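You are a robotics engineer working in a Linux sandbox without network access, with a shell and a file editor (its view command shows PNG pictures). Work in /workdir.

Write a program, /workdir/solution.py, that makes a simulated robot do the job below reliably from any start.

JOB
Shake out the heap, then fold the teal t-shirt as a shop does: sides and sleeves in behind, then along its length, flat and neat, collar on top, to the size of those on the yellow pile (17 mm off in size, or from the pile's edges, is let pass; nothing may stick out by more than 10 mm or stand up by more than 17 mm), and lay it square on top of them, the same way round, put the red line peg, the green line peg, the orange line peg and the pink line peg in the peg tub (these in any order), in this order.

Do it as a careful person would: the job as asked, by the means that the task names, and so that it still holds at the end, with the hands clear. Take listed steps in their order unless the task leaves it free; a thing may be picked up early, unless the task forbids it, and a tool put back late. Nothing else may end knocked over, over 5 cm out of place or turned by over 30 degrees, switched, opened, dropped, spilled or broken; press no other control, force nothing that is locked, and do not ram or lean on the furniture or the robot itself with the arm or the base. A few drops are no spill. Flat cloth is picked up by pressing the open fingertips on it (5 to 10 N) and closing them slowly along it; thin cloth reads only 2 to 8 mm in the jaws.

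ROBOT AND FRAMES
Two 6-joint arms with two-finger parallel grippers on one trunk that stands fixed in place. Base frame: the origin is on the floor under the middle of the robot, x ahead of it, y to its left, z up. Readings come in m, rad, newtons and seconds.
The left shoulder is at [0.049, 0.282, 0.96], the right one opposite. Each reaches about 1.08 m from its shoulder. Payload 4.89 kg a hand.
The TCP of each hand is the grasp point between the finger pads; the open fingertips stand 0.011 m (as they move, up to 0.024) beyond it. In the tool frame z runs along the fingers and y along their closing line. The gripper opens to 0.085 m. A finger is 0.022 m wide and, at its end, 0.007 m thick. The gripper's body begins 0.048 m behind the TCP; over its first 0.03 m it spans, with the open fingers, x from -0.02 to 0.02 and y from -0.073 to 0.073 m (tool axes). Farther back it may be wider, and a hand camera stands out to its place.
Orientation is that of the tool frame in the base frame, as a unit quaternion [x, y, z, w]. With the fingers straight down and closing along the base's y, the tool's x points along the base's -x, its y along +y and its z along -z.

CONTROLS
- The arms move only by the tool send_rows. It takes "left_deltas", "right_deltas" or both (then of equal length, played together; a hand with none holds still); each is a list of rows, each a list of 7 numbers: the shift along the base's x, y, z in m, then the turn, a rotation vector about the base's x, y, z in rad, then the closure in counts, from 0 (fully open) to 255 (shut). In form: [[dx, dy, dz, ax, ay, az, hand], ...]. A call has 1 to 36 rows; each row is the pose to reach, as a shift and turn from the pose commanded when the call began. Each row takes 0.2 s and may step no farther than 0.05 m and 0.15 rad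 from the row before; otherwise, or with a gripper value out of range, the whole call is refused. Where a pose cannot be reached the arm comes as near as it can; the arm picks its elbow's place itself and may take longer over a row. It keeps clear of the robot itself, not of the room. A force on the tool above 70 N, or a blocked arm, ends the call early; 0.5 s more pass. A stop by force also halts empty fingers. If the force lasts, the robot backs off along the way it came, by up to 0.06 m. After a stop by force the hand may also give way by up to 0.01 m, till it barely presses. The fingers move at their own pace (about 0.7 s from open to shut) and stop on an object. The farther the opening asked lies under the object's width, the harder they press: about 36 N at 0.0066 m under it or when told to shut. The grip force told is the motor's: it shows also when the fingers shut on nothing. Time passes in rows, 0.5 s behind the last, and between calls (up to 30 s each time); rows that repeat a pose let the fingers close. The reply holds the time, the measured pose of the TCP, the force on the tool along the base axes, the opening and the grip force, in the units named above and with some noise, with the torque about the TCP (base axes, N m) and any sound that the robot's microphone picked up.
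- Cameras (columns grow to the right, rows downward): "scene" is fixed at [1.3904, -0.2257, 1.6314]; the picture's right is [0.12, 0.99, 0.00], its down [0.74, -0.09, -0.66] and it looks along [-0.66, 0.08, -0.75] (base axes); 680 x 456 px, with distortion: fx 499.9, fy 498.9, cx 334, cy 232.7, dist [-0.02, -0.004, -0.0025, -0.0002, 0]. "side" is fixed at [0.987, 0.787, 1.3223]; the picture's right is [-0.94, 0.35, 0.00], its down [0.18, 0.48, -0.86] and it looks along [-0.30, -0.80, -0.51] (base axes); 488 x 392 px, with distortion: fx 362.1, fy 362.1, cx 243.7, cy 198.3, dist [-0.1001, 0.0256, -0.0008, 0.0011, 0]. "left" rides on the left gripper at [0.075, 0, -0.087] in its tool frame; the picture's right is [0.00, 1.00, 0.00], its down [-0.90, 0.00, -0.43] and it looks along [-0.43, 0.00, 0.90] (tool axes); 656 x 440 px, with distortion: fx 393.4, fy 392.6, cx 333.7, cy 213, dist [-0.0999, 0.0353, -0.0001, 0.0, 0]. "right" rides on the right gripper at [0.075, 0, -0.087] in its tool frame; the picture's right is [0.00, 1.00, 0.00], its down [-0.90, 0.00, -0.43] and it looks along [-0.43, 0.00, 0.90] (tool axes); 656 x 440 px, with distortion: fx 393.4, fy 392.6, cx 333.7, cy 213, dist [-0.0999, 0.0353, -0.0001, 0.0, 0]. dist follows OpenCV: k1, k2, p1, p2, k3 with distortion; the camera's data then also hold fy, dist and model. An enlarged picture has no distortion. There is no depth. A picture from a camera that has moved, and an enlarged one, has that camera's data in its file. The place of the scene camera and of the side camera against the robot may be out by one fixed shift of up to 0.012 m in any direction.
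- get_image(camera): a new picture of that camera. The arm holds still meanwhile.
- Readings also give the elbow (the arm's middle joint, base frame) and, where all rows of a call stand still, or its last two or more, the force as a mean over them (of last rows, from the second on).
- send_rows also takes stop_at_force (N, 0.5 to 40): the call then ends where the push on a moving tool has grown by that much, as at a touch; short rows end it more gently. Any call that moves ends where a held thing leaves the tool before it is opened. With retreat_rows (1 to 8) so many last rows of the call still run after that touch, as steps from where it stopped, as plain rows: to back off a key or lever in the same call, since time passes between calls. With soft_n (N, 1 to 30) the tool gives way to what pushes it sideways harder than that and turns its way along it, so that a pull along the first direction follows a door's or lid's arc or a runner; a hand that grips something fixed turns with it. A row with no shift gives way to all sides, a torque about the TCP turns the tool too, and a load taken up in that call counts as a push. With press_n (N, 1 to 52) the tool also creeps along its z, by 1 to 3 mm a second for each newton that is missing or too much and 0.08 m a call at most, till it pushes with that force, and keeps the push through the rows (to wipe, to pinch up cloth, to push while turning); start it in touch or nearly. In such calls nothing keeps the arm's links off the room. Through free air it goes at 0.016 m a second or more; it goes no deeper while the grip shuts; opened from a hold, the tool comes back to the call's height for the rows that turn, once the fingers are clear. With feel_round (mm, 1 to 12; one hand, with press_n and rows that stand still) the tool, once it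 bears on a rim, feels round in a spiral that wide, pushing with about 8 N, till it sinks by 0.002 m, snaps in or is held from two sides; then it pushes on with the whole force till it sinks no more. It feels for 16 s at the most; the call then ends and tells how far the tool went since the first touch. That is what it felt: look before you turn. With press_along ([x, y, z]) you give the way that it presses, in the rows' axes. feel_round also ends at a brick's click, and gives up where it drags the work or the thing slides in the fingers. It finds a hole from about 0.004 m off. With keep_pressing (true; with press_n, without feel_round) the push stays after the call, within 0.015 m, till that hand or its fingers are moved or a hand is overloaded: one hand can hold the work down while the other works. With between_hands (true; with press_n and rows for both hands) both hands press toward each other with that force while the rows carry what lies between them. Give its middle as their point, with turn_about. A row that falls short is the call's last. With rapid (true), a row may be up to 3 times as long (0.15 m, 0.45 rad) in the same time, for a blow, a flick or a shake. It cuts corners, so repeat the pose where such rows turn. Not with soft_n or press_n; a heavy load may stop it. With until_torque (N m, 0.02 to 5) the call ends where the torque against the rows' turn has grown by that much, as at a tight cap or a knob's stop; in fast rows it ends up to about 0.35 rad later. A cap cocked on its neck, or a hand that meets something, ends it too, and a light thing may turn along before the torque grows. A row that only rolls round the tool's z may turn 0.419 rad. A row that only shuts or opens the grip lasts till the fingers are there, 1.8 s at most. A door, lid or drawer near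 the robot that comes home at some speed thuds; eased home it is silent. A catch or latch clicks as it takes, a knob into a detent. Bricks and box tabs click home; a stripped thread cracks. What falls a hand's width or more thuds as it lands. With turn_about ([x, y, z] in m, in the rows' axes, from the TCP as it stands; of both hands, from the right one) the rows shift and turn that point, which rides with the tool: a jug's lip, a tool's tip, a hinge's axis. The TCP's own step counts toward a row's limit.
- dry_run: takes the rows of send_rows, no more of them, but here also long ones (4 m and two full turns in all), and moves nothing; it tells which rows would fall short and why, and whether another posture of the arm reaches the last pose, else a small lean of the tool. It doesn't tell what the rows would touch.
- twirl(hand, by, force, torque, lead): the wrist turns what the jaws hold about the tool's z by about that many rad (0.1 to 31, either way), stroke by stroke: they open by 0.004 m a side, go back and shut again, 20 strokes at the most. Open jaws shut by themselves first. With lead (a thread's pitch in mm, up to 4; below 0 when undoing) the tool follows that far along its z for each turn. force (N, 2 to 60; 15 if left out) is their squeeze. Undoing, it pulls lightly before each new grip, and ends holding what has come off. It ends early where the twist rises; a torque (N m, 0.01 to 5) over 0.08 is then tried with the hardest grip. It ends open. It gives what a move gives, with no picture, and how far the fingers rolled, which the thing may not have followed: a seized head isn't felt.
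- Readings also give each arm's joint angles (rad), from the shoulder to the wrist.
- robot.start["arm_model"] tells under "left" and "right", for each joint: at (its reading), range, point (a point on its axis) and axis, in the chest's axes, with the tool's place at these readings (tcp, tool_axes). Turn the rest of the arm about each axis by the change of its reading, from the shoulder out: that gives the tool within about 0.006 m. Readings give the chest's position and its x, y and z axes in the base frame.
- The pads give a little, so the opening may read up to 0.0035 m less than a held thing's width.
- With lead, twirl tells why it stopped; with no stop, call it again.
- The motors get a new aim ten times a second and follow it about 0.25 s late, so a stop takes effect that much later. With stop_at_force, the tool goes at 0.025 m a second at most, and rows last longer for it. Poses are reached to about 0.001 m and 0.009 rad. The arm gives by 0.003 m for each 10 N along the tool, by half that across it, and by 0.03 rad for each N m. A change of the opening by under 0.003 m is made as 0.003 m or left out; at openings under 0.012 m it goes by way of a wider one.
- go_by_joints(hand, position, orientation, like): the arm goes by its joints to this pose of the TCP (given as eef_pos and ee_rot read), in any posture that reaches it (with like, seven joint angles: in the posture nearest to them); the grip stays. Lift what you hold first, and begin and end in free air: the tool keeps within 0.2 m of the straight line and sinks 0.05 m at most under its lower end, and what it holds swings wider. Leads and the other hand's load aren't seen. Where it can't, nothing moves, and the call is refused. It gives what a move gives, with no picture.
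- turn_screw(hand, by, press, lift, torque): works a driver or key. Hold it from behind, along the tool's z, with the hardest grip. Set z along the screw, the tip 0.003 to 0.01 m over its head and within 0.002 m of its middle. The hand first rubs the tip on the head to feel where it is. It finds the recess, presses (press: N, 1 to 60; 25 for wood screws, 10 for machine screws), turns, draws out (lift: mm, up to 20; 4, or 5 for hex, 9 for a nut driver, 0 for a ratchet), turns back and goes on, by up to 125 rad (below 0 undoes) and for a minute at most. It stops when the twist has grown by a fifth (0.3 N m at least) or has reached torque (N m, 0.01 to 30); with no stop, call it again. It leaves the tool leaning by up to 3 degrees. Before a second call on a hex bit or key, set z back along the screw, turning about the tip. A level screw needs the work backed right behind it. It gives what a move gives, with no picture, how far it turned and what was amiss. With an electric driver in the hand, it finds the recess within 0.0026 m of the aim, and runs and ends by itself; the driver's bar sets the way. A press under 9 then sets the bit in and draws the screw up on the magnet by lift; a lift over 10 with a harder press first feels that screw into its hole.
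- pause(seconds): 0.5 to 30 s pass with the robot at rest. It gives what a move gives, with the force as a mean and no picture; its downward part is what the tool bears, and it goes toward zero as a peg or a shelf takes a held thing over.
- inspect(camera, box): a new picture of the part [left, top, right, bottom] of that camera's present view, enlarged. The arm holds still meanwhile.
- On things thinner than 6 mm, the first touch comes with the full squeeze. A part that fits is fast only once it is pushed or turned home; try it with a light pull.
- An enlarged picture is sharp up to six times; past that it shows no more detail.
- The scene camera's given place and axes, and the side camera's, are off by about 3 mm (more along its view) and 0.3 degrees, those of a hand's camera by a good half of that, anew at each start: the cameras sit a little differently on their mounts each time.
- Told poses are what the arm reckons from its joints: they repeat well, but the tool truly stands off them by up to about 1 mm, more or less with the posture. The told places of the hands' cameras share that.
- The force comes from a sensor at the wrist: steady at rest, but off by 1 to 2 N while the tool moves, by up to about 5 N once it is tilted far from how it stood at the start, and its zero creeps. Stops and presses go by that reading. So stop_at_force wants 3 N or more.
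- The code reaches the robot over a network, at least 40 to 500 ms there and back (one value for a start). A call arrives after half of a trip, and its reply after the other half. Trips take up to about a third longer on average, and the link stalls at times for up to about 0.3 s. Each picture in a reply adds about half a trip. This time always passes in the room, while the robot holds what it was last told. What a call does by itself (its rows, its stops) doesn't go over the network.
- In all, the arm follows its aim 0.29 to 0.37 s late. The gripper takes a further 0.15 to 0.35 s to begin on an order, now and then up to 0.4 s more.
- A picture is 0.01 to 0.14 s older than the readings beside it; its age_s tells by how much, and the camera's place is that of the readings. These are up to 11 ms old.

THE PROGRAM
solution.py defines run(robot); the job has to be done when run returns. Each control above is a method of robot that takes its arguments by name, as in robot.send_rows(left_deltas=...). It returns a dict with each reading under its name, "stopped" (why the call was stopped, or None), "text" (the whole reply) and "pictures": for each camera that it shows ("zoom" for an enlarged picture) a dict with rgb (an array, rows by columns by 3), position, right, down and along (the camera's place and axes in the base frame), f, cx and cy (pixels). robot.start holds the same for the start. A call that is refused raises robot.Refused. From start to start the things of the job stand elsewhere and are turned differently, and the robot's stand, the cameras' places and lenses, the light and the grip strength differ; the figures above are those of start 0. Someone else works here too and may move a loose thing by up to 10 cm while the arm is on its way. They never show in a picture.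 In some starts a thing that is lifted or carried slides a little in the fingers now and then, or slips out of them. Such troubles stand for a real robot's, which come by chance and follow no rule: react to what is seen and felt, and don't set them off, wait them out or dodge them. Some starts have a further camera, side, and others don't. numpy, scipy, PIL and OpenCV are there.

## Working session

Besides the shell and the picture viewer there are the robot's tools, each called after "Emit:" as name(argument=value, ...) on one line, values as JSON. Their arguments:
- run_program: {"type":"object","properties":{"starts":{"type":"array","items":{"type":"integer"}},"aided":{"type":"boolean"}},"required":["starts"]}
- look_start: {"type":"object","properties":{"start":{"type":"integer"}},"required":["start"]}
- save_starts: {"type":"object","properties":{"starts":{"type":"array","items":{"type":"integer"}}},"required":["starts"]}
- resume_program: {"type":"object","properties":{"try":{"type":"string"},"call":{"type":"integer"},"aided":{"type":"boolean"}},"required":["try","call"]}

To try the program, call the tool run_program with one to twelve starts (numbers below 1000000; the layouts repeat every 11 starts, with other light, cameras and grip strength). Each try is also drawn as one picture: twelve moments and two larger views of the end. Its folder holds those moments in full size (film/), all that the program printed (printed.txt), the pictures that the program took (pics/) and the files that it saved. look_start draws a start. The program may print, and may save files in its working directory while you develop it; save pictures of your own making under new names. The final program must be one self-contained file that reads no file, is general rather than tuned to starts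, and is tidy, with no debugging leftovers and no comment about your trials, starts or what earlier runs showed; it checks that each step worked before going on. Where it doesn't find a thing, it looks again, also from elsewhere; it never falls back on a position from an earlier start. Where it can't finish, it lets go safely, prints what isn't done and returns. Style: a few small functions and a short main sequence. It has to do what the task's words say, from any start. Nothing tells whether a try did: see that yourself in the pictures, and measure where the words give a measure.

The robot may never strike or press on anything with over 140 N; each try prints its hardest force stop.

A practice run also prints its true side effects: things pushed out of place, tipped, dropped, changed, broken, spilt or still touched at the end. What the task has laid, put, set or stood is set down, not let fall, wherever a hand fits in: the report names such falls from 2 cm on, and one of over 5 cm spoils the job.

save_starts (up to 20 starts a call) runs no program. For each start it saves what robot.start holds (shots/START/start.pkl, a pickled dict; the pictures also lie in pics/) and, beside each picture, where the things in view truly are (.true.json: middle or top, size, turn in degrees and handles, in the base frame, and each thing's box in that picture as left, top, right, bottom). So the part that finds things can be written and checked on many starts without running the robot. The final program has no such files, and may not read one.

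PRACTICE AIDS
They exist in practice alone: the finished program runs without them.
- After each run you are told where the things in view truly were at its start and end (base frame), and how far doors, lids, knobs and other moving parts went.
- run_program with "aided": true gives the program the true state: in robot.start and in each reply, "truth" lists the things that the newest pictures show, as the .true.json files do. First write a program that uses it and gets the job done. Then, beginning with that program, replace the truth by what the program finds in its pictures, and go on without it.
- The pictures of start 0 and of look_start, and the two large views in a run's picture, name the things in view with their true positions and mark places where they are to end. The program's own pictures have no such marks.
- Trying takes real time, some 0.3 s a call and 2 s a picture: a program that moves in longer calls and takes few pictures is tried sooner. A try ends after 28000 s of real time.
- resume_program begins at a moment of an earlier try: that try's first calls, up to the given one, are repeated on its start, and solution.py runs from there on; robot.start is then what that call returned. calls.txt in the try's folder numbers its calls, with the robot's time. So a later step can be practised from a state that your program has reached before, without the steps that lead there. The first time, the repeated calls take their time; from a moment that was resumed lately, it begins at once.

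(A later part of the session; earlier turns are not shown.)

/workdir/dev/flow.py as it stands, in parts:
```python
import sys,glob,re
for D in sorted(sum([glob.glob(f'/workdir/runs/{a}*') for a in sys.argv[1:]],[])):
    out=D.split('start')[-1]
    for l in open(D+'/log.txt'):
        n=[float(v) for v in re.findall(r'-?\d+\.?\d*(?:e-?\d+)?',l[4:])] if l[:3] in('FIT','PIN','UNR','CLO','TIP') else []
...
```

View /workdir/v/a.png

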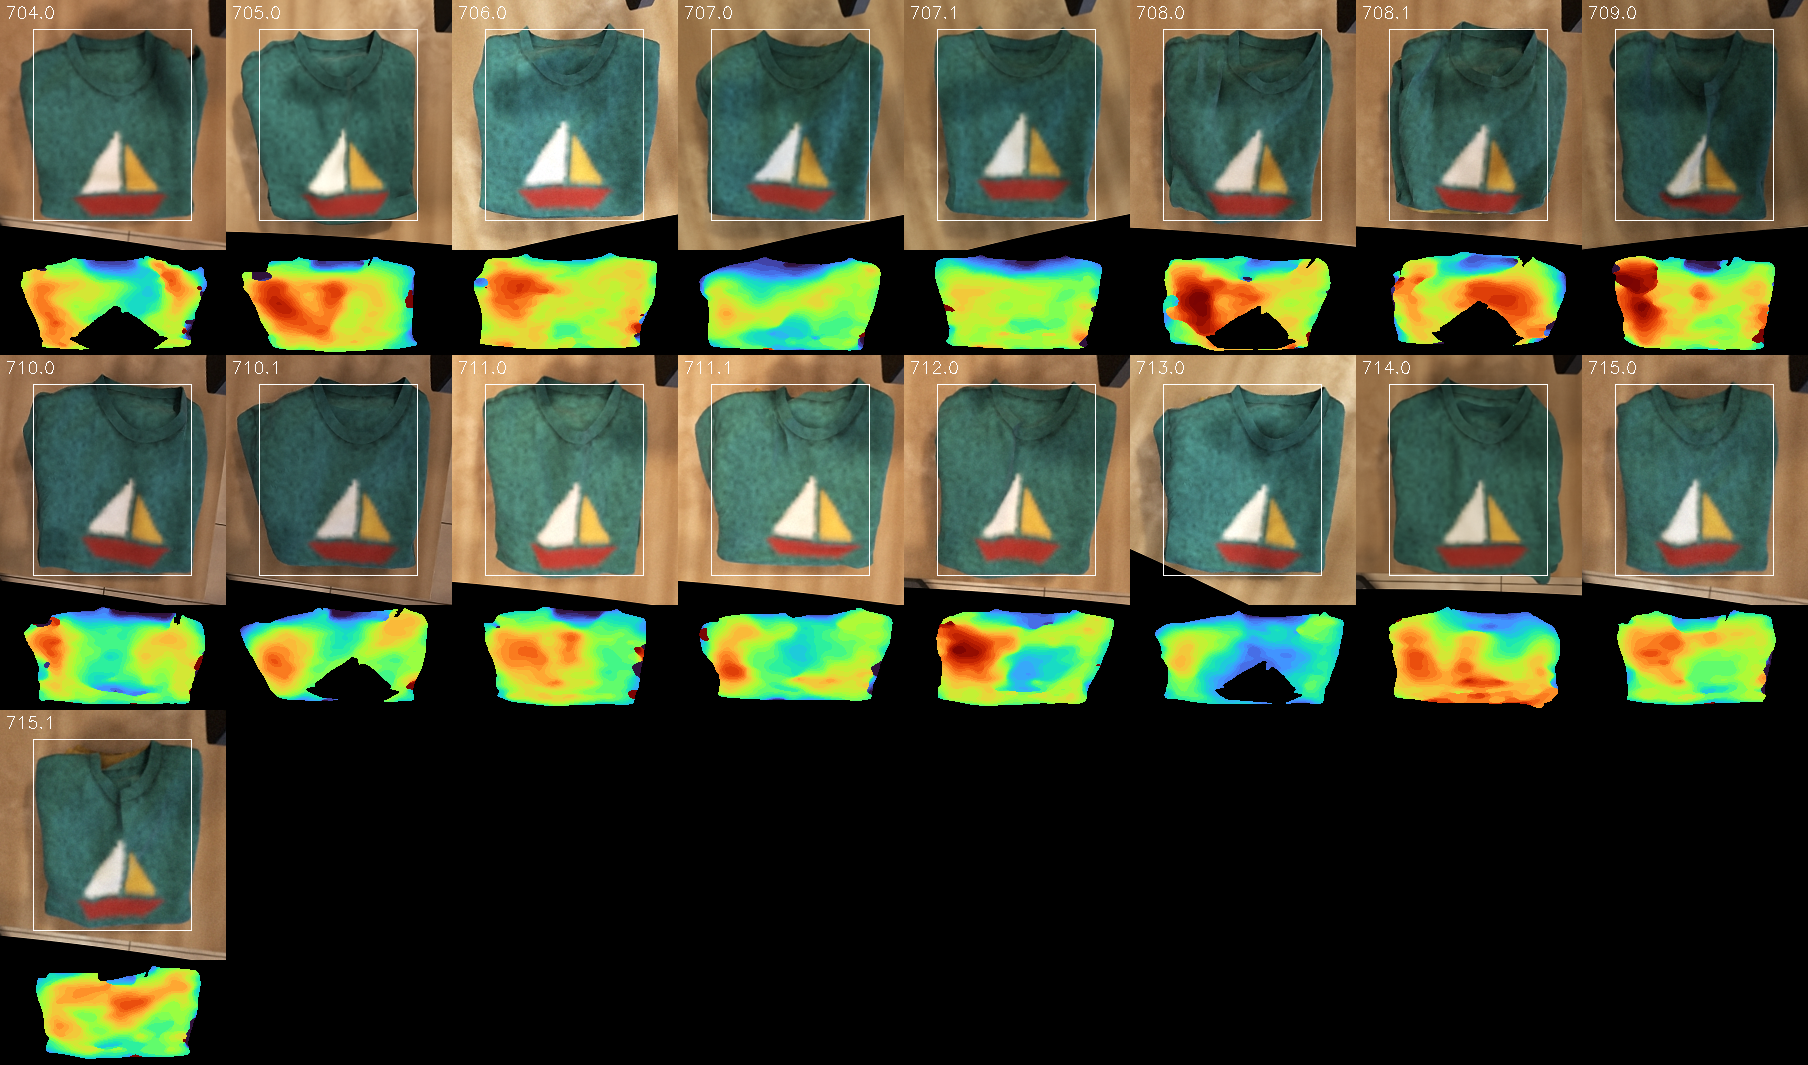

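```bash
cd /workdir; cat > dev/hts.py <<'E'
"""truth top of the shirt at each stage: python3 hts.py 017"""
import sys,glob,ast,re
for D in sorted(sum([glob.glob(f'/workdir/runs/{a}*') for a in sys.argv[1:]],[])):
    top=None; out=D[-3:]
    for l in open(D+'/log.txt'):
        if l.startswith('pic '):
            S=[t for t in ast.literal_eval(l.split(' ',2)[2]) if 'teal' in t['name']]
            if S: top=S[0]['top_z']
        elif l.startswith('VARY'): out+='\n   '
        elif l.startswith('FIT2'): out+=' half%.0f'%((top-0.74)*1e3)
        elif l.startswith('FIT '): out=re.sub(r' flat\d+$','',out)+' flat%.0f'%((top-0.74)*1e3)
        elif l.startswith('STRIP'): out+=' strip%.0f'%((top-0.74)*1e3)
        elif l.startswith('END'): out+=' END%.0f'%((top-0.782)*1e3)
        elif l.startswith('PINCH 0 0.0033'): out+=' p'+'/'.join('%.0f'%(float(v)*1e4) for v in re.findall(r'0\.\d+',l[14:]))
    print(re.sub(r'\n    flat\d+$','',out).replace('\n   ',' |'))
E
python3 dev/hts.py 013 017; grep -m3 '^pic right' runs/017_start704/log.txt | tail -1 | cut -c1-1500; grep -n 'STRIP' -B3 runs/017_start707/log.txt | cut -c1-900 | head -8
```

```text
683 flat39
684 flat27 p32/38 half23 p46/38 strip30 END39
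685 flat21 p36/36 half20 p39/39 strip29
686 flat27 p36/36 half22 p48/40 strip31
687 flat29 p59/35 half26 p38/38 strip26 END35
688 flat111
689 flat23 p34/42 half24 p42/46 strip26 END36
690 flat21 p61/38 half20 p38/51 strip27 END36
691 flat28 p32/44 half39 p36/44 strip35 END47
692 flat27 p33/36 half24 p69/43 strip29 END36
699 flat28 p61/41 half22 p52/49 strip25 END36
700 flat26 p43/37 half21 p53/40 strip33 END42
704 | flat31 p49/35 half25 p43/35 strip28 END43
705 | flat35 p27/33 half30 p39/36 strip35 END47
706 | flat25 p40/44 half23 p53/36 strip21 END41
707 | flat32 p32/36 half19 p32/65 strip22 END39 | flat31 p65/40 half23 p36/65 strip25 END36
708 | flat30 p31/37 half29 p48/65 strip36 END51 | flat37 p31/41 half35 p31/41 strip40 END43
709 | flat36 p48/36 half27 p29/43 strip28 END52
710 | flat21 p40/36 half20 p36/44 strip33 END43 | flat36 p40/48 half29 p36/36 strip34 END44
711 | flat27 p29/35 half38 p33/48 strip31 END42 | flat27 p79/55 half21 p48/68 strip22 END44
712 | flat18 p67/77 half19 p38/77 strip36 END52
713 | flat28 p43/36 half24 p43/36 strip26 END41
714 | flat26 p23/52 half31 p44/52 strip36 END44
715 | flat20 p33/33 half18 p39/39 strip26 END41 | flat19 p36/39 half18 p36/60 strip22 END44
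pic right [{'name': 'teal t-shirt', 'centre': [0.958, -0.439, 0.772], 'corners': [[1.026, -0.355, 0.742], [0.849, -0.47, 0.745], [0.882, -0.522, 0.744], [1.084, -0.424, 0.748]], 'top_z': 0.851, 'own_corners': [[0.941, -0.516, 0.741], [0.953, -0.444, 0.741], [1.066, -0.417, 0.741], [0.87, -0.471, 0.741]], 'lies_open': 0.21, 'neck': [1.002, -0.364, 0.745]}, {'name': 'red line peg', 'centre': [0.74, 0.374, 0.748], 'size': [0.022, 0.06, 0.016], 'yaw': 36.0, 'tilt': 0, 'foot_top_z': [0.74, 0.756]}, {'name': 'tub', 'top': [0.905, 0.25, 0.752], 'size': [0.124, 0.104], 'yaw': -90.0}, {'name': 'green line peg', 'centre': [0.788, 0.231, 0.756], 'size': [0.022, 0.06, 0.016], 'yaw': -141.0, 'tilt': 0, 'foot_top_z': [0.748, 0.764]}, {'name': 'orange line peg', 'centre': [0.669, 0.309, 0.753], 'size': [0.022, 0.06, 0.016], 'yaw': 90.0, 'tilt': 9, 'foot_top_z': [0.74, 0.765]}, {'name': 'pink line peg', 'centre': [0.728, 0.21, 0.756], 'size': [0.022, 0.06, 0.016], 'yaw': -15.0, 'tilt': 0, 'foot_top_z': [0.748, 0.764]}, {'name': 'folded yellow t-shirt', 'centre': [0.718, -0.517, 0.771], 'size': [0.189, 0.229, 0.021], 'yaw': -95.0, 'tilt': 0, 'foot_top_z': [0.761, 0.781]}, {'name': 'folded yellow t-shirt', 'centre': [0.724, -0.523, 0.75], 'size': [0.189, 0.229, 0.021], 'yaw': -97.0, 'tilt': 0, 'foot_top_z': [0.74, 0.761]}]
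157-[t=188.3 dt=3.9 real=7.6] L [0.63  0.192 1.197] [ 0. -0.  0.] w=0.0850 F=[0.6, 0.7, -0.3] R [ 0.631 -0.059  1.196] [-0.  0.  0.] w=0.0853 F=[0.3, -0.1, -0.7] stop=None
158-pic left [{'name': 'teal t-shirt', 'centre': [0.754, 0.046, 0.747], 'corners': [[0.783, 0.285, 0.753], [0.601, 0.245, 0.748], [0.723, -0.162, 0.747], [0.892, -0.11, 0.757]], 'top_z': 0.762, 'own_corners': [[0.742, 0.275, 0.742], [0.665, 0.26, 0.742], [0.837, -0.044, 0.743], [0.757, -0.071, 0.75]], 'lies_open': 0.54, 'neck': [0.8, -0.145, 0.742]}, {'name': 'red line peg', 'centre': [0.793, 0.418, 0.756], 'size': [0.022, 0.06, 0.016], 'yaw': -10.0, 'tilt': 0, 'foot_top_z': [0.748, 0.764]}, {'name': 'tub', 'top': [0.908, 0.378, 0.752], 'size': [0.124, 0.104], 'yaw': -90.0}, {'name': 'green line peg', 'centre': [0.598, 0.397, 0.748], 'size': [0.022, 0.06, 0.016], 'yaw': 87.0, 'tilt': 0, 'foot_top_z': [0.74, 0.756]}, {'name': 'orange line peg', 'centre': [0.734, 0.474, 0.753], 'size': [0.022, 0.06, 0.016], 'yaw': 23.0, 'tilt': 10, 'foot_top_z': [0.74, 0.767]}, {'name': 'pink line peg', 'c
159-pic right [{'name': 'teal t-shirt', 'centre': [0.754, 0.046, 0.747], 'corners': [[0.783, 0.285, 0.753], [0.601, 0.245, 0.748], [0.723, -0.162, 0.747], [0.892, -0.11, 0.757]], 'top_z': 0.762, 'own_corners': [[0.742, 0.275, 0.742], [0.665, 0.26, 0.742], [0.837, -0.044, 0.743], [0.757, -0.071, 0.75]], 'lies_open': 0.54, 'neck': [0.8, -0.145, 0.742]}, {'name': 'red line peg', 'centre': [0.793, 0.418, 0.756], 'size': [0.022, 0.06, 0.016], 'yaw': -10.0, 'tilt': 0, 'foot_top_z': [0.748, 0.764]}, {'name': 'tub', 'top': [0.908, 0.378, 0.752], 'size': [0.124, 0.104], 'yaw': -90.0}, {'name': 'green line peg', 'centre': [0.598, 0.397, 0.748], 'size': [0.022, 0.06, 0.016], 'yaw': 87.0, 'tilt': 0, 'foot_top_z': [0.74, 0.756]}, {'name':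 'orange line peg', 'centre': [0.734, 0.474, 0.753], 'size': [0.022, 0.06, 0.016], 'yaw': 23.0, 'tilt': 10, 'foot_top_z': [0.74, 0.767]}, {'name': 'pink line peg', '
160:STRIP [188, 183, 183, 184, 187] 0.19038176536560059 0.43818023800849915
--
613-[t=706.9 dt=3.1 real=5.0] L [0.63  0.191 1.196] [-0.  0. -0.] w=0.0853 F=[1.2, 0.4, 0.5] R [ 0.63  -0.058  1.196] [-0. -0.  0.] w=0.0850 F=[0.6, 0.2, -1.2] stop=None
614-pic left [{'name': 'teal t-shirt', 'centre': [0.748, 0.047, 0.747], 'corners': [[0.773, 0.291, 0.75], [0.606, 0.246, 0.743], [0.716, -0.162, 0.75], [0.87, -0.113, 0.756]], 'top_z': 0.765, 'own_corners': [[0.723, 0.274, 0.745], [0.683, 0.249, 0.745], [0.846, -0.039, 0.743], [0.73, -0.065, 0.749]], 'lies_open': 0.49, 'neck': [0.792, -0.144, 0.742]}, {'name': 'red line peg', 'centre': [0.8, 0.412, 0.756], 'size': [0.022, 0.06, 0.016], 'yaw': -8.0, 'tilt': 0, 'foot_top_z': [0.748, 0.764]}, {'name': 'tub', 'top': [0.917, 0.377, 0.752], 'size': [0.124, 0.104], 'yaw': -88.0}, {'name': 'green line peg', 'centre': [0.598, 0.397, 0.748], 'size': [0.022, 0.06, 0.016], 'yaw': 87.0, 'tilt': 0, 'foot_top_z': [0.74, 0.756]}, {'name': 'orange line peg', 'centre': [0.736, 0.473, 0.753], 'size': [0.022, 0.06, 0.016], 'yaw': 28.0, 'tilt': 9, 'foot_top_z': [0.74, 0.765]}, {'name': 'pink line peg', 'cent
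615-pic right [{'name': 'teal t-shirt', 'centre': [0.748, 0.047, 0.747], 'corners': [[0.773, 0.291, 0.75], [0.606, 0.246, 0.743], [0.716, -0.162, 0.75], [0.87, -0.113, 0.756]], 'top_z': 0.765, 'own_corners': [[0.723, 0.274, 0.745], [0.683, 0.249, 0.745], [0.846, -0.039, 0.743], [0.73, -0.065, 0.749]], 'lies_open': 0.49, 'neck': [0.792, -0.144, 0.742]}, {'name': 'red line peg', 'centre': [0.8, 0.412, 0.756], 'size': [0.022, 0.06, 0.016], 'yaw': -8.0, 'tilt': 0, 'foot_top_z': [0.748, 0.764]}, {'name': 'tub', 'top': [0.917, 0.377, 0.752], 'size': [0.124, 0.104], 'yaw': -88.0}, {'name': 'green line peg', 'centre': [0.598, 0.397, 0.748], 'size': [0.022, 0.06, 0.016], 'yaw': 87.0, 'tilt': 0, 'foot_top_z': [0.74, 0.756]}, {'name': 'orange line peg', 'centre': [0.736, 0.473, 0.753], 'size': [0.022, 0.06, 0.016], 'yaw': 28.0, 'tilt': 9, 'foot_top_z': [0.74, 0.765]}, {'name': 'pink line peg', 'cen
```

```bash
cd /workdir; cat > dev/own.py <<'E'
"""true sleeve tips and hem corners in the shirt's frame at each stage: python3 own.py 017"""
import sys,glob,ast,re,numpy as np
def fr(S):
    C=np.array(S['corners'])[:,:2]; n=np.array(S['neck'][:2]); return C,n,np.array(S['own_corners'])
def toward(a): return np.array([np.cos(np.radians(a)),np.sin(np.radians(a))])
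for D in sorted(sum([glob.glob(f'/workdir/runs/{a}*') for a in sys.argv[1:]],[])):
    S=None; az=None; out=''
    for l in open(D+'/log.txt'):
        if l.startswith('pic '):
            T=[t for t in ast.literal_eval(l.split(' ',2)[2]) if 'teal' in t['name']]
            if T: S=T[0]
            continue
        n=[float(v) for v in re.findall(r'-?\d+\.?\d*(?:e-?\d+)?',l[4:])]
        def show(tag,az,z0,hem=True):
            C,nk,O=fr(S); u=toward(az); v=np.array([u[1],-u[0]]); P=np.c_[(O[:,:2]-nk)@v,(O[:,:2]-nk)@u,O[:,2]-z0]*1e3; c=(C-nk)@v*1e3
            sl=P[2:]; return f" {tag}{(S['top_z']-z0)*1e3:.0f} [{c.min():.0f} {c.max():.0f}] s"+' '.join('%.0f,%.0f,%.0f'%tuple(p) for p in sl)+(' h'+' '.join('%.0f'%p[0] for p in P[:2]) if hem else '')+' |'
        if l.startswith('FIT '): flat=show('flat',n[5],0.74) if 'own_corners' in S else ''
        elif l.startswith('FIT2'): az=n[3]; out=flat+show('half',az,0.74)
        elif l.startswith('STRIP'): out+=show('strip',az,0.74)
        elif l.startswith('PILE'): pa=n[2]
        elif l.startswith('END'): print(D[-3:],out+show('END',pa+180,0.782))
E
python3 dev/own.py 013 017
```

```text
684  flat27 [-231 155] s-231,91,10 230,100,10 h76 -113 | half23 [-74 239] s81,101,11 226,104,9 h151 -27 | strip30 [-64 91] s95,100,6 -29,100,15 h40 2 | END39 [-76 110] s72,65,11 2,58,20 h73 -12 |
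687  flat29 [-237 184] s-237,98,16 220,111,15 h117 -149 | half26 [-68 245] s60,86,12 225,108,11 h150 -6 | strip26 [-85 89] s81,88,5 -39,102,16 h55 -13 | END35 [-98 90] s43,58,8 -26,77,21 h54 -56 |
689  flat23 [-241 180] s-234,93,9 222,115,9 h137 -147 | half24 [-75 238] s80,96,6 222,110,9 h142 11 | strip26 [-80 86] s54,91,10 -50,107,16 h41 3 | END36 [-88 107] s46,62,22 -14,53,22 h46 -34 |
690  flat21 [-240 209] s-232,100,8 228,109,4 h139 -152 | half20 [-86 237] s54,99,7 230,107,4 h142 -11 | strip27 [-95 81] s61,100,3 -55,95,12 h34 -18 | END36 [-129 95] s15,59,15 -46,55,9 h29 -110 |
691  flat28 [-227 156] s-225,92,10 228,111,3 h96 -99 | half39 [-79 234] s74,98,12 229,117,5 h139 7 | strip35 [-71 89] s90,117,6 -21,90,9 h61 7 | END47 [-77 112] s81,89,24 1,62,22 h77 9 |
692  flat27 [-239 178] s-233,103,15 218,121,11 h134 -120 | half24 [-81 236] s68,105,3 220,123,10 h133 -18 | strip29 [-91 84] s67,105,3 -49,110,12 h50 -25 | END36 [-94 103] s44,80,15 -11,51,10 h46 -95 |
699  flat28 [-243 243] s-236,81,6 231,101,4 h82 -114 | half22 [-85 238] s52,78,12 232,103,4 h133 -58 | strip25 [-83 87] s75,81,6 -54,100,18 h47 -42 | END36 [-106 95] s21,38,4 -41,65,29 h60 -56 |
700  flat26 [-246 146] s-240,96,13 221,118,8 h91 -121 | half21 [-81 238] s84,89,7 223,115,8 h129 -17 | strip33 [-83 87] s85,90,5 -41,118,14 h54 -12 | END42 [-98 77] s36,45,13 -39,93,21 h26 -78 |
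704  flat31 [-228 171] s-227,85,10 236,96,4 h159 -94 | half25 [-79 238] s62,102,14 232,106,5 h160 -48 | strip28 [-91 99] s76,102,2 -33,94,10 h52 -56 | END43 [-108 103] s28,77,11 -7,59,11 h60 -101 |
705  flat35 [-244 237] s-241,79,13 222,111,9 h29 -123 | half30 [-98 205] s50,89,8 215,124,9 h143 -23 | strip35 [-102 81] s62,98,3 -28,108,19 h40 -32 | END47 [-99 99] s37,74,10 -2,77,25 h64 -36 |
706  flat25 [-244 149] s-238,85,13 222,112,9 h80 -128 | half23 [-98 228] s43,76,5 227,111,4 h131 -42 | strip21 [-95 95] s45,80,2 -34,103,12 h59 -37 | END41 [-107 93] s8,61,6 4,77,21 h45 -51 |
707  flat32 [-227 239] s-227,87,10 233,98,4 h154 -119 | half19 [-81 252] s64,85,5 237,98,3 h155 -14 | strip22 [-89 98] s62,88,3 -22,83,10 h55 -23 | END39 [-76 118] s35,69,4 43,47,6 h82 -40 |
707  flat31 [-226 243] s-237,90,12 243,92,12 h157 -144 | half23 [-82 238] s68,94,6 238,97,14 h153 -15 | strip25 [-88 85] s77,89,3 -41,91,9 h32 -13 | END36 [-98 104] s43,72,23 -22,51,13 h47 -28 |
708  flat30 [-210 162] s-205,88,2 227,110,6 h92 -89 | half29 [-72 240] s94,107,2 225,113,7 h165 -47 | strip36 [-81 96] s99,111,4 2,110,19 h40 -55 | END51 [-51 124] s86,85,15 38,64,26 h77 -16 |
708  flat37 [-244 232] s-241,94,13 226,100,13 h70 -100 | half35 [-98 226] s54,87,12 226,107,14 h77 -28 | strip40 [-87 84] s72,105,6 -24,98,6 h66 -20 | END43 [-98 105] s28,55,6 -4,69,25 h85 -40 |
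709  flat36 [-242 145] s-237,99,13 226,114,4 h133 -101 | half27 [-75 238] s74,100,12 226,118,5 h147 -48 | strip28 [-77 90] s79,103,4 -36,101,13 h39 -36 | END52 [-81 100] s57,63,20 9,50,15 h60 -58 |
710  flat21 [-223 202] s-218,99,7 233,104,4 h152 -130 | half20 [-86 237] s71,103,4 231,105,6 h148 -36 | strip33 [-97 94] s72,107,2 -20,104,6 h51 -54 | END43 [-60 126] s61,85,7 52,47,6 h100 -38 |
710  flat36 [-222 165] s-215,101,9 233,108,8 h144 -99 | half29 [-83 236] s62,100,11 235,113,10 h142 -67 | strip34 [-92 83] s71,104,2 -26,91,5 h59 -77 | END44 [-73 150] s52,70,15 80,36,8 h116 -53 |
711  flat27 [-227 170] s-223,90,11 222,109,8 h59 -99 | half38 [-82 240] s77,104,2 223,117,7 h158 -12 | strip31 [-82 98] s78,107,1 -16,105,12 h55 -12 | END42 [-83 104] s64,82,15 6,68,28 h56 -19 |
711  flat27 [-227 233] s-215,93,11 242,92,10 h135 -123 | half21 [-82 238] s70,92,10 238,95,10 h155 -19 | strip22 [-89 106] s82,89,3 -18,84,7 h60 -19 | END44 [-90 140] s44,45,15 100,23,17 h89 -33 |
712  flat18 [-244 212] s-239,97,14 232,101,3 h147 -145 | half19 [-93 240] s52,87,4 233,103,4 h147 -31 | strip36 [-113 79] s51,88,1 -35,80,5 h58 -46 | END52 [-96 105] s37,67,15 36,48,9 h93 -56 |
713  flat28 [-212 173] s-212,98,9 229,102,7 h107 -95 | half24 [-75 245] s67,111,12 230,104,7 h163 -34 | strip26 [-86 109] s80,108,3 12,99,5 h68 -56 | END41 [-75 134] s70,78,17 74,42,17 h100 -39 |
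714  flat26 [-234 242] s-234,89,12 235,94,9 h47 -100 | half31 [-77 230] s84,94,7 227,115,10 h134 14 | strip36 [-88 96] s66,140,1 -34,99,6 h72 2 | END44 [-85 102] s43,104,9 3,67,12 h83 -11 |
715  flat20 [-225 240] s-215,91,11 234,100,4 h153 -139 | half18 [-81 241] s58,98,3 232,101,6 h154 -15 | strip26 [-86 82] s61,99,5 -34,99,8 h34 -21 | END41 [-94 92] s21,60,24 -34,51,24 h24 -49 |
715  flat19 [-227 244] s-218,90,6 243,83,14 h163 -137 | half18 [-81 243] s73,99,8 243,84,13 h159 -16 | strip22 [-87 100] s73,99,2 -32,77,5 h52 -28 | END44 [-92 99] s25,37,17 -16,28,12 h27 -64 |
```

```bash
cd /workdir; ls runs | head -60 | tr '\n' ' '; wc -l dev/ops4.py; cat dev/ops4.py | head -220
```

```text
002_start0 003_start0 003_start1 003_start2 003_start3 004_start18 004_start29 004_start40 004_start7 005_start17 005_start28 005_start39 005_start50 005_start6 005_start61 006_start17 006_start28 006_start39 006_start50 006_start6 006_start61 006_start72 006_start83 007_start105 007_start116 007_start127 007_start138 007_start149 007_start160 007_start171 007_start94 008_start182 008_start193 008_start204 008_start215 008_start226 008_start237 008_start248 008_start259 009_start270 009_start281 009_start292 009_start303 009_start314 009_start325 009_start336 009_start347 009_start358 009_start369 009_start380 009_start391 010_start402 010_start413 010_start424 010_start435 010_start446 010_start457 010_start468 010_start479 010_start490 131 dev/ops4.py
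from b3 import *
import see
def lift(q,dz,w=None):
    q=q.copy(); q[2]+=dz
    if w is not None: q[6]=w
    return q
def pinch(b,ways):
    """ways[0] is the pinch; returns the planned rest"""
    Q=ways[0]; apart={h:lift(q,0.085)+np.array([0,SIDE[h]*0.06*(len(Q)>1),0,0,0,0,0]) for h,q in Q.items()}
    P=plan([apart,{h:lift(q,0.04) for h,q in Q.items()}]+ways,b.now())[0]
    b.move(*P[:2],{h:lift(q,0.01) for h,q in P[2].items()},P[2]); b.close(list(Q)); return P[3:]
def release(b,hands,w=0.026,d=(0,0,0.004)):
    b.move({**b.by(hands,d,w),'n':2})
    back=b.by(hands,{h:-0.03*rotation(b.q(h)).as_matrix()[:,2]+[d[0],d[1],0.012] for h in hands})
    b.move({h:q if arm(h,q)[1][0]<0.004 else lift(b.q(h),0.04) for h,q in back.items()})
def home(b,yc):
    up={h:spot(q,max(q[2],0.83),q[3],w=q[6]) for h,q in b.now().items()}
    out={h:spot([min(q[0],0.8),yc+SIDE[h]*max(0.16,SIDE[h]*(q[1]-yc))],max(q[2],0.9),q[3],w=0.085) for h,q in up.items()}
    b.move(*plan([up,out],b.now(),False)[0],{h:spot([0.63,yc+0.125*s],1.196,w=0.085) for h,s in SIDE.items()})
    b.C=see.outline(see.teal(see.fuse(b.pic('left'),b.pic('right')))); return b.shirt()
def K2(S): return np.array(S['own_corners'])[:,:2],np.array(S['centre'])[:2]
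def pair(x,y,z,w,yaw,ang=0,lean=(0,0)):
    return {h:spot(np.array([x,y])+s*dirv(90+ang)*w/2,z,yaw+ang,lean) for h,s in SIDE.items()}
def diagonal(b,yc):
    K,c=K2(b.shirt()); d=unit(c-K[3]); p=K[3]+d*0.005
    q=plan([{'right':spot(p,T+0.002,az(d)-90,w=0.042)}],b.now())[0][0]['right']
    b.move({'right':lift(q,0.15),'left':spot([0.5,0.5],1.03,w=0.085)},{'right':lift(q,0.012)},{'right':q})
    b.close(['right'])
    at=lambda x,y,z:{'right':spot([x,y],z)}
    P=plan([at(*(p-[0.05,0]),0.97),at(0.78,-0.15,1.2),at(0.78,yc+0.1,1.2),at(0.78,yc+0.1,1.18),at(0.78,yc+0.05,1.08),at(0.78,yc-0.25,0.83)],b.now())[0]; P[3]['n']=3; b.move(*P)
    b.pic('scene'); K,c=K2(b.shirt())
    pinch(b,[{'left':spot(K[1]+0.008*unit(c-K[1]),T+0.002,az(c-K[1])+90,w=0.04)}])
    b.move(pair(0.73,yc,0.98,0.3,0),pair(0.68,yc,1.1,0.37,0))
    for w in (0.39,0.41,0.43,0.45,0.47,0.49):
        b.move(pair(0.68,yc,1.1,w,0)); L=b.last
        if L['right_contact_force'][1]-L['left_contact_force'][1]>3.5: break
    b.carry(*[pair(x,yc,z,w,0) for x,z in((0.56,1.06),(0.58,0.93),(0.7,0.83),(0.88,0.78),(0.90,0.75))])
    release(b,SIDE); return home(b,yc)
def sidehold(b,yc,up,ang=0,direct=None,dip=0):
    K,c=K2(b.shirt()); t=unit(K[1]-K[2]); d=np.array([-t[1],t[0]]); d*=np.sign(d@(c-K[1]))
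    P={'right':K[2]+0.012*d+0.01*t,'left':K[1]+0.012*d-0.012*t}; W=np.linalg.norm(P['right']-P['left'])+0.006; mid=(P['right']+P['left'])/2+d*0.05
    ways=[{h:spot(p,T+0.002,az(d)+90,w=0.036) for h,p in P.items()},{h:spot(p+d*0.02,T+0.1,az(d)+90) for h,p in P.items()},pair(*mid,1.0,W,90,az(d)*0.6)]
    y=yc-0.01
    if up:
        ways+=[pair(0.85,y,1.22,W,90),pair(1.04,y,1.23,W,90,ang,(30,0))]+[pair(x,y,z,W,90,ang,(l,0)) for x,z,l in((1.04,1.18-dip,30),(0.98,1.1-dip,30),(0.75,0.87-dip/4,30),(0.625,0.785,40),(0.595,0.752,40))]
    else:
        ways+=[pair(0.68,y,1.22,W,90),pair(0.56,y,1.24,W,90,ang)]+[pair(x,y,z,W,90,ang) for x,z in((0.56,1.18),(0.62,1.1),(0.85,0.87),(0.98,0.785),(1.01,0.755))]
    b.move(*pinch(b,ways))
    if direct:
        b.pic('scene'); n=-dirv(ang-17.5); E=ways[-1]
        b.carry(*[{h:spot(E[h][:2]+n*r*(1-np.cos(np.pi*u))/2,T+0.012+0.3*r*np.sin(np.pi*u),E[h][3],-n*45) for h,r in zip(('right','left'),direct)} for u in np.arange(1,7)/6],step=0.04)
        release(b,SIDE,0.022,[*(n*0.008),0.003])
    else: release(b,SIDE,d=(-0.003 if up else 0.003,0,0.006))
    return home(b,yc)
class Frame:
    """o: middle of the collar's tips, a: toward the hem, l: across, away from the robot"""
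    def __init__(s,C,o,a):
        s.a=a; s.l=np.array([a[1],-a[0]])*np.sign(a[1]); s.o=o; s.P=(C-o)@np.array([s.l,s.a]).T
    def at(s,lat,al): return s.o+s.l*lat+s.a*al
    def ends(s,lat): v=s.P[abs(s.P[:,0]-lat)<0.004,1]; return v.min(),v.max()
    def sides(s,al): v=s.P[abs(s.P[:,1]-al)<0.004,0]; return v.min(),v.max()
def flat(b):
    e,o,R=see.fit(b.C); log('FIT',round(e,4),o,R[:,1]); b.F=Frame(b.C,o,R[:,1]); return b.F
def halfflat(b,s):
    """side s is still out"""
    m=see.SHIRT[see.SHIRT[:,0]*s>-0.07]; e,o,R=see.fit(b.C,m); log('FIT',round(e,4),o,R[:,1]); b.F=Frame(b.C,o,R[:,1]); return b.F
def strip(b):
    (c,_,t)=cv2.minAreaRect(b.C.astype(np.float32)); a=max((dirv(t+k) for k in range(0,360,90)),key=lambda d:d@b.F.a)
    F=Frame(b.C,np.array(c),a); lo=F.P[:,1].min(); F=Frame(b.C,F.at(np.mean(F.sides(lo+0.12)),lo),a)
    log('STRIP',np.round([F.sides(u) for u in(0.05,0.12,0.22,0.32,0.38)],3).tolist(),round(F.P[:,1].max(),3)); b.F=F; return F
def foldline(F,s,f):
    return {'right':F.at(s*f[0],F.ends(s*f[0])[0]+0.02),'left':F.at(s*f[1],F.ends(s*f[1])[1]-0.018)}
def tuck(b,yc,s,f,k=0.8):
    F=Frame(b.C,b.F.o,b.F.a); P=foldline(F,s,f); n=-s*F.l; yaw=az(P['left']-P['right'])
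    at=lambda u,z,l,w=0:{h:spot(p+n*u,T+z,yaw,n*l,w) for h,p in P.items()}
    b.move(*pinch(b,[at(0,0.002,0,0.036)]+[at(u*k,z*k,l) for u,z,l in((0.02,0.04,0),(0.085,0.11,0),(0.16,0.162,0),(0.15,0.145,10),(0.1,0.128,20),(0.05,0.098,30),(0.018,0.05,40))]+[at(0.004,0.006,40)]),step=0.04)
    release(b,SIDE,0.024,[*(-n*0.004),0.003]); return home(b,yc)
def relay(b,yc,f,to=15):
    F=b.F; P=foldline(F,-1,f); W=np.linalg.norm(P['left']-P['right']); ang=az(P['left']-P['right'])-90; c=(P['left']+P['right'])/2; n=dirv(to); E=np.array([0.67,yc-0.02])
    ways=[{h:spot(p,T+0.002,ang+90,w=0.036) for h,p in P.items()},pair(*(c+0.04*F.l),T+0.1,W,90,ang),pair(*(c+0.2*F.l),T+0.3,W,90,ang)]
    ways+=[pair(*(E+n*u),T+z,W,90,to,n*l) for u,z,l in((0.33,0.36,25),(0.345,0.33,25),(0.33,0.26,25),(0.27,0.2,25),(0.13,0.105,30),(0.035,0.04,40),(0,0.006,40))]
    b.move(*pinch(b,ways)); release(b,SIDE,0.024,[*(-n*0.004),0.003]); return home(b,yc)
def partflat(b,f):
    m=see.SHIRT.copy(); m[:,0]=np.maximum(m[:,0],-f[0]-0.008-(f[1]-f[0])*(m[:,1]-0.05)/0.35)
    e,o,R=see.fit(b.C,m); log('FIT',round(e,4),o,R[:,1]); b.F=Frame(b.C,o,R[:,1])
def flip(b,yc,f=0.09):
    F=b.F; P=foldline(F,-1,f); W=np.linalg.norm(P['left']-P['right']); ang=az(P['left']-P['right'])-90; c=(P['left']+P['right'])/2; y=yc+0.02
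    ways=[{h:spot(p,T+0.002,ang+90,w=0.036) for h,p in P.items()},pair(*(c+0.04*F.l),T+0.1,W,90,ang),pair(*(c+0.08*F.l),T+0.37,W,90,ang),pair(0.57,y,T+0.37,W,90,-12)]
    ways+=[pair(x,y,T+z,W,90,-12) for x,z in((0.57,0.32),(0.63,0.25),(0.80,0.10),(0.89,0.04),(0.91,0.008))]
    b.move(*pinch(b,ways)); release(b,SIDE,0.024,[0.004,0,0.003]); return home(b,yc)
def over(b,yc,s,cl,ts=0.19,th=0.138):
    F=b.F; n=-s*F.l; L=F.ends(s*0.11)[1]-0.014; e=F.sides(L-0.01)[s>0]; yaw=az(F.a)+90*cl
    P={'right':(F.at(s*0.205,0.125),ts),'left':(F.at(e-s*0.014,L),th)}
    ways=[{h:spot(p+n*r*(1-np.cos(np.pi*u))/2,T+0.002+0.012*u+0.3*r*np.sin(np.pi*u),yaw,-n*45*u,0.034*(u==0)) for h,(p,r) in P.items()} for u in np.arange(7)/6]
    b.move(*pinch(b,ways),step=0.04); release(b,SIDE,0.022,[*(n*0.008),0.003]); return home(b,yc)
def edges(F,al,inset=0.014):
    lo,hi=F.sides(al); near,far=F.at(lo+inset,al),F.at(hi-inset,al)
    return (near+far)/2,np.linalg.norm(far-near)
def line(F,ccw): return az(F.l*ccw)-90
def arc(b,yc,al,crease,cl):
    F=strip(b); c,W=edges(F,al if al>0 else F.P[:,1].max()+al); r=crease-(c-F.o)@F.a; ang=line(F,-1 if al>0 else 1)
    ways=[pair(*(c+F.a*r*(1-np.cos(np.pi*u))*0.95),T+0.004+0.02*u+0.75*abs(r)*np.sin(np.pi*u),W,90*cl,ang) for u in np.arange(7)/6]
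    for s in ways[0].values(): s[6]=0.04
    b.move(*pinch(b,ways),step=0.04); release(b,SIDE,0.024,[*(F.a*np.sign(r)*0.005),0.004]); return home(b,yc)
def transfer(b,c,W,ang,cl,peel,hang,goal,lay,w=0.042):
    """pinch at c, lift along peel, turn to the goal and lay along (way from its middle, height, lean)"""
    G,ga,gz=goal; top=T+hang+0.03; high=max(top,gz+hang+0.025); e=c+peel; g=G+dirv(ga)*lay[0][0]
    ways=[pair(*c,T+0.004,W,90*cl,ang),pair(*(c+peel*0.15),T+0.05,W,90*cl,ang),pair(*(c+peel*0.6),T+hang*0.6,W,90*cl,ang),pair(*e,top,W,90*cl,ang)]
    for s in ways[0].values(): s[6]=w
    m=np.array([0.72,max(G[1]+0.25,-0.1) if gz>T else G[1]])
    ways+=[pair(*(e+(m-e)*u),high,W,90*cl,ang+(ga-ang)*u) for u in(0.25,0.5,0.75,1)]+[pair(*(m+(g-m)*u),high,W,90*cl,ga) for u in(0.5,1)]
    ways+=[pair(*(G+dirv(ga)*s),gz+z,W,90*cl,ga,dirv(ga)*l) for s,z,l in lay]
    P=pinch(b,ways); b.move(*P[:7]); b.pic('scene'); b.move(*P[7:9],{**P[8],'n':2}); b.pic('scene'); b.move(*P[9:],step=0.03)
    release(b,SIDE,0.026,[*(dirv(ga)*0.004*np.sign(lay[-1][0])),0.004])
    b.move(b.by(SIDE,[-0.02,0,0.05])); final(b,G,ga)
def final(b,G,ga):
    b.carry({'left':spot(G+[-0.1,0.3],0.95,b.q('left')[3],w=0.085),'right':spot(G-[0.1,0.1],0.95,b.q('right')[3],w=0.085)},{'left':spot(G+[-0.1,0.45],1.0,b.q('left')[3],w=0.085),'right':spot(G-[0.1,0],1.1,0,w=0.085)})
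    b.pic('right'); b.pic('scene')
    b.move({'right':spot(G-[0.15,0.2],1.1,w=0.085)},{'left':spot(G+dirv(ga+90)*0.27,0.86,ga-90,(0,60),0.085)}); b.pic('left')
YLAY=[(0.115,0.215,20),(0.10,0.195,25),(0.0,0.125,35),(-0.075,0.05,45),(-0.10,0.015,45)]
def yhold(b,goal,w=0.042,inset=0.014):
    F=strip(b); c,W=edges(F,0.228,inset); transfer(b,c,W,line(F,1),1,-F.a*0.15,0.225,goal,YLAY,w)
def yedge(b,goal):
    F=Frame(b.C,b.F.o,b.F.a); al=F.ends(0)[0]+0.018; c,W=edges(F,al+0.01); c=c-0.01*F.a
    transfer(b,c,W,line(F,-1),1,F.a*0.15,0.215,goal,YLAY)
def slay(b,goal,up):
    F=strip(b); c,W=edges(F,0.045)
    transfer(b,c,W,line(F,1 if up else -1),0,F.a*0.25,0.38,goal,[(0.06,0.36,0),(0.04,0.335,0),(-0.105,0.19,0),(-0.105,0.17,0),(-0.02,0.125,0),(0.045,0.06,0),(0.065,0.02,0)])
def uhold(b,goal):
    F=Frame(b.C,b.F.o,b.F.a); c,W=edges(F,0.05)
    transfer(b,c,W,line(F,-1),0,F.a*0.12,0.18,goal,[(-0.115,0.17,0),(-0.10,0.15,0),(-0.02,0.11,0),(0.045,0.055,0),(0.065,0.02,0)])
```

```bash
cd /workdir; ls runs/010_start402 runs/010_start402/pics | tr '\n' ' '; echo; for d in runs/010*; do echo $d $(grep -vE '^(\[t=|PLAN|pic|FIT|UNR|CLO|STRIP|close|PINCH)' $d/log.txt | cut -c1-60 | tr '\n' '|' | cut -c1-260); done
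```

```text
runs/010_start402: calls.txt film film.png log.txt pics printed.txt solution.py  runs/010_start402/pics: 000_left.json 000_left.png 000_right.json 000_right.png 000_scene.json 000_scene.png 000_side.json 000_side.png 006_scene.json 006_scene.png 021_left.json 021_left.png 022_right.json 022_right.png 030_scene.json 030_scene.png 037_left.json 037_left.png 038_right.json 038_right.png 048_left.json 048_left.png 049_right.json 049_right.png 059_left.json 059_left.png 060_right.json 060_right.png 
runs/010_start402 Traceback (most recent call last):| File "solution.py", line 5, in run| try: go(robot)| ~~^^^^^^^| File "solution.py", line 19, in go| if v in(0,8): arc(b,yc,0.045,0.232,0); yedge(b,pile)| ~~~~~^^^^^^^^
runs/010_start413
runs/010_start424 SHORT 0.007|SHORT 0.006|
runs/010_start435 SHORT 0.007|Traceback (most recent call last):| File "solution.py", line 5, in run| try: go(robot)| ~~^^^^^^^| File "solution.py", line 18, in go| for s in ((1,-1) if v in(4,10) else (-1,1)): tuck(b,yc,s|
runs/010_start446
runs/010_start457 SHORT 0.006|
runs/010_start468 SHORT 0.369|Traceback (most recent call last):| File "solution.py", line 5, in run| try: go(robot)| ~~^^^^^^^| File "solution.py", line 18, in go| for s in ((1,-1) if v in(4,10) else (-1,1)): tuck(b,yc,s|
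runs/010_start479
runs/010_start490
runs/010_start501
runs/010_start512 SHORT 0.006|Traceback (most recent call last):| File "solution.py", line 5, in run| try: go(robot)| ~~^^^^^^^| File "solution.py", line 22, in go| if v in(3,4,6,10): yhold(b,table if v==10 else pile)| ~~~~~^^^^^^^^^^^^^^^^
runs/010_start523 Traceback (most recent call last):| File "solution.py", line 5, in run| try: go(robot)| ~~^^^^^^^| File "solution.py", line 18, in go| for s in ((1,-1) if v in(4,10) else (-1,1)): tuck(b,yc,s| ~~~
```

```bash
cd /workdir; cat runs/010_start402/solution.py; cat dev/tops.py; cat dev/geo.py; cat dev/mont.py; cat dev/stereo.py; cat dev/hang.py
```

```text
import sys,os
sys.path.insert(0,'/workdir/dev')
from ops4 import *
def run(robot):
    try: go(robot)
    except Exception as e:
        import traceback; log(traceback.format_exc()); print('FAIL',repr(e)[:60])
def go(robot):
    v=(startno()//11-36)%12
    b=Bot(robot); yc=0.0; pile=(np.array([0.706,-0.416]),8,0.782); table=(np.array([0.72,0.0]),0,T)
    diagonal(b,yc)
    if v<3:
        sidehold(b,yc,0,3,(0.225,[0.12,0.15,0.135][v])); halfflat(b,-1); over(b,yc,-1,v%2)
    else:
        sidehold(b,yc,1); flat(b)
        if v in(8,9): flip(b,yc); halfflat(b,-1); over(b,yc,-1,v%2,0.18,0.155)
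        else:
            for s in ((1,-1) if v in(4,10) else (-1,1)): tuck(b,yc,s,int(v==6),0.75 if v==7 else 1)
    if v in(0,8): arc(b,yc,0.045,0.232,0); yedge(b,pile)
    if v==2: arc(b,yc,-0.016,0.225,0); uhold(b,pile)
    if v in(1,9): slay(b,pile,0)
    if v in(3,4,6,10): yhold(b,table if v==10 else pile)
    if v in(5,7,11): slay(b,table if v==11 else pile,1)
import sys,glob,os; sys.path.insert(0,'/workdir/dev')
from geo import *; from mont import *
# usage: tops.py res first last runs... : fused top views first..last (python slice) of each run, one row a run
res=float(sys.argv[1]); sl=slice(*[None if a=='-' else int(a) for a in sys.argv[2:4]]); rows=[]
YC=float(os.environ.get('YC',0))
def both(f):
    box=(0.52,1.06,YC-0.28,YC+0.28); im=top(f,res=res,box=box,step=0.1,g=False)
    n=int(f.split('/')[-1][:3]); g=f[:-12]+f'{n+1:03d}_right.png'
    if os.path.exists(g):
        r=top(g,res=res,box=box,step=0.1,g=False); k=im.shape[1]//2; im[:,k:]=r[:,k:]
    for x in np.arange(0.6,1.05,0.1):
        for y in np.arange(-0.2,0.21,0.1): cv2.circle(im,(int((YC+0.28-y-YC)/res),int((1.06-x)/res)),1,(255,255,255),-1)
    return im
for d in sys.argv[4:]:
    fs=[f for f in sorted(glob.glob(f'/workdir/runs/{d}/pics/*left.png')) if '/000_' not in f][sl]
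    rows.append([(both(f),d.split('start')[-1]+' '+f.split('/')[-1][:3]) for f in fs])
n=max(map(len,rows)); A=[x for r in rows for x in r+[(np.zeros((5,5,3),np.uint8),'')]*(n-len(r))]
cols=n*int(os.environ.get('K',1))
mont([a[0] for a in A],cols,'/workdir/v/a.png',1,[a[1] for a in A])
import numpy as np, cv2
def project(p,P):
    P=np.asarray(P,float); d=P-p['position']
    z=d@p['along']; x=d@p['right']/z; y=d@p['down']/z
    k=p.get('dist'); 
    if k is not None:
        r2=x*x+y*y; s=1+k[0]*r2+k[1]*r2*r2+k[4]*r2**3
        x,y=x*s+2*k[2]*x*y+k[3]*(r2+2*x*x), y*s+k[2]*(r2+2*y*y)+2*k[3]*x*y
    return np.stack([x*p['f']+p['cx'],y*p.get('fy',p['f'])+p['cy']],-1)
def ortho(p,z=0.74,x0=0.4,x1=1.5,y0=-0.8,y1=0.9,res=0.002):
    xs=np.arange(x1,x0,-res); ys=np.arange(y1,y0,-res)
    X,Y=np.meshgrid(xs,ys,indexing='ij')
    uv=project(p,np.stack([X,Y,np.full_like(X,z)],-1)).astype(np.float32)
    return cv2.remap(p['rgb'][...,::-1].copy(),uv[...,0],uv[...,1],cv2.INTER_CUBIC)
def grid(im,x0=0.4,x1=1.5,y0=-0.8,y1=0.9,res=0.002,step=0.1):
    for x in np.arange(np.ceil(x0/step)*step,x1,step):
        r=int((x1-x)/res); cv2.line(im,(0,r),(im.shape[1],r),(255,255,255),1); cv2.putText(im,f'{x:.2f}',(2,r-2),0,0.4,(0,0,255),1)
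    for y in np.arange(np.ceil(y0/step)*step,y1,step):
        c=int((y1-y)/res); cv2.line(im,(c,0),(c,im.shape[0]),(255,255,255),1); cv2.putText(im,f'{y:.2f}',(c+2,12),0,0.4,(0,0,255),1)
    return im
import json
def load(path):
    p=json.load(open(path[:-4]+'.json'))
    for k in('position','right','down','along','dist'):
        if k in p: p[k]=np.array(p[k])
    p['rgb']=cv2.imread(path)[...,::-1].copy(); return p
def top(path,z=0.745,box=(0.5,1.1,-0.3,0.4),res=0.001,g=True,step=0.05):
    p=load(path) if isinstance(path,str) else path
    im=ortho(p,z,*box,res)
    if g:
        im=cv2.addWeighted(im,0.75,grid(im.copy(),*box,res,step),0.25,0)
        x0,x1,y0,y1=box
        for x in np.arange(np.ceil(x0/step)*step,x1,step): cv2.putText(im,f'{x:.2f}',(2,int((x1-x)/res)-2),0,0.4,(0,0,255),1)
        for y in np.arange(np.ceil(y0/step)*step,y1,step): cv2.putText(im,f'{y:.2f}',(int((y1-y)/res)+2,12),0,0.4,(0,0,255),1)
    return im
import sys, numpy as np, cv2
def mont(ims, cols, out, scale=1.0, labels=None):
    ims=[cv2.imread(i) if isinstance(i,str) else i for i in ims]
    h=max(i.shape[0] for i in ims); w=max(i.shape[1] for i in ims)
    rows=(len(ims)+cols-1)//cols
    M=np.zeros((rows*h,cols*w,3),np.uint8)
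    for k,i in enumerate(ims):
        if i.ndim==2: i=cv2.cvtColor(i,cv2.COLOR_GRAY2BGR)
        i=i.copy()
        if labels: cv2.putText(i,str(labels[k]),(5,int(18/scale)),0,0.55/scale,(255,255,255),max(1,int(1.5/scale)))
        M[(k//cols)*h:(k//cols)*h+i.shape[0],(k%cols)*w:(k%cols)*w+i.shape[1]]=i
    if scale!=1: M=cv2.resize(M,None,fx=scale,fy=scale,interpolation=cv2.INTER_AREA)
    cv2.imwrite(out,M)
if __name__=='__main__':
    import os
    mont(sys.argv[4:],int(sys.argv[2]),sys.argv[1],float(sys.argv[3]),[os.path.basename(a)[:-4] for a in sys.argv[4:]])
import sys,glob; sys.path.insert(0,'/workdir/dev')
from geo import *; from mont import *
import see
from scipy.ndimage import median_filter
def heights(a,b,box,zs,res=0.0015,s=5):
    G=lambda im,s:cv2.GaussianBlur(im,(0,0),s); S=[]
    for z in zs:
        u,v=[np.log(ortho(p,z,*box,res).astype(np.float32).sum(2)+20) for p in(a,b)]
        u,v=[G(w,0.8)-G(w,3) for w in(u,v)]; u,v=[w/np.sqrt(G(w*w,3)+1e-5) for w in(u,v)]
        S.append(G(u*v,s))
    S=np.array(S); return median_filter(zs[S.argmax(0)],5),S.max(0)
def show(a,b,box,z0,top=0.05,res=0.0015):
    H,q=heights(a,b,box,np.arange(z0,z0+top+0.012,0.0015),res); im=ortho(a,z0+0.015,*box,res)
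    m=see.teal(im[...,::-1]).astype(np.uint8); c=max(cv2.findContours(m,0,1)[0],key=cv2.contourArea); m=cv2.drawContours(m*0,[c],0,1,-1)
    V=cv2.applyColorMap(np.clip((H-z0)/top*255,0,255).astype(np.uint8),cv2.COLORMAP_TURBO); V[m==0]=0
    k=cv2.erode(m,np.ones((11,11),np.uint8))>0
    return im,V,np.percentile((H[k]-z0)*1e3,[10,50,90,98]).round(),q[k].mean().round(2)
if __name__=='__main__':
    A=[];L=[]
    for d in sys.argv[2:]:
        i=int(sys.argv[1]); l=sorted(glob.glob(f'/workdir/runs/{d}/pics/*left.png'))[i]; r=sorted(glob.glob(f'/workdir/runs/{d}/pics/*right.png'))[i]
        im,V,p,q=show(load(l),load(r),(0.58,0.9,-0.27,0.27),0.74,0.04); print(d,p,q); A.append(np.vstack([im,V])); L.append(d[-3:])
    mont(A,4,'/workdir/v/a.png',1,L)
import sys,glob; sys.path.insert(0,'/workdir/dev')
from geo import *; from mont import *; from ends import PILES
A=[];L=[]
for D in sorted(sum([glob.glob(f'/workdir/runs/{a}') for a in sys.argv[1:]],[])):
    s=sorted(glob.glob(D+'/pics/*scene.png'))
    if len(s)<2: continue
    n=int(D.split('start')[-1]); x,y,a=PILES[n%11]; p=load(s[-1]); c=project(p,[x+0.115*np.cos(np.radians(a)),y+0.115*np.sin(np.radians(a)),0.92])
    A.append(cv2.resize(cv2.getRectSubPix(p['rgb'][...,::-1].copy(),(170,170),(float(c[0]),float(c[1]))),None,fx=1.7,fy=1.7,interpolation=cv2.INTER_CUBIC)); L.append(D.split('/')[-1])
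mont(A,5,'/workdir/v/a.png',1,L)
```

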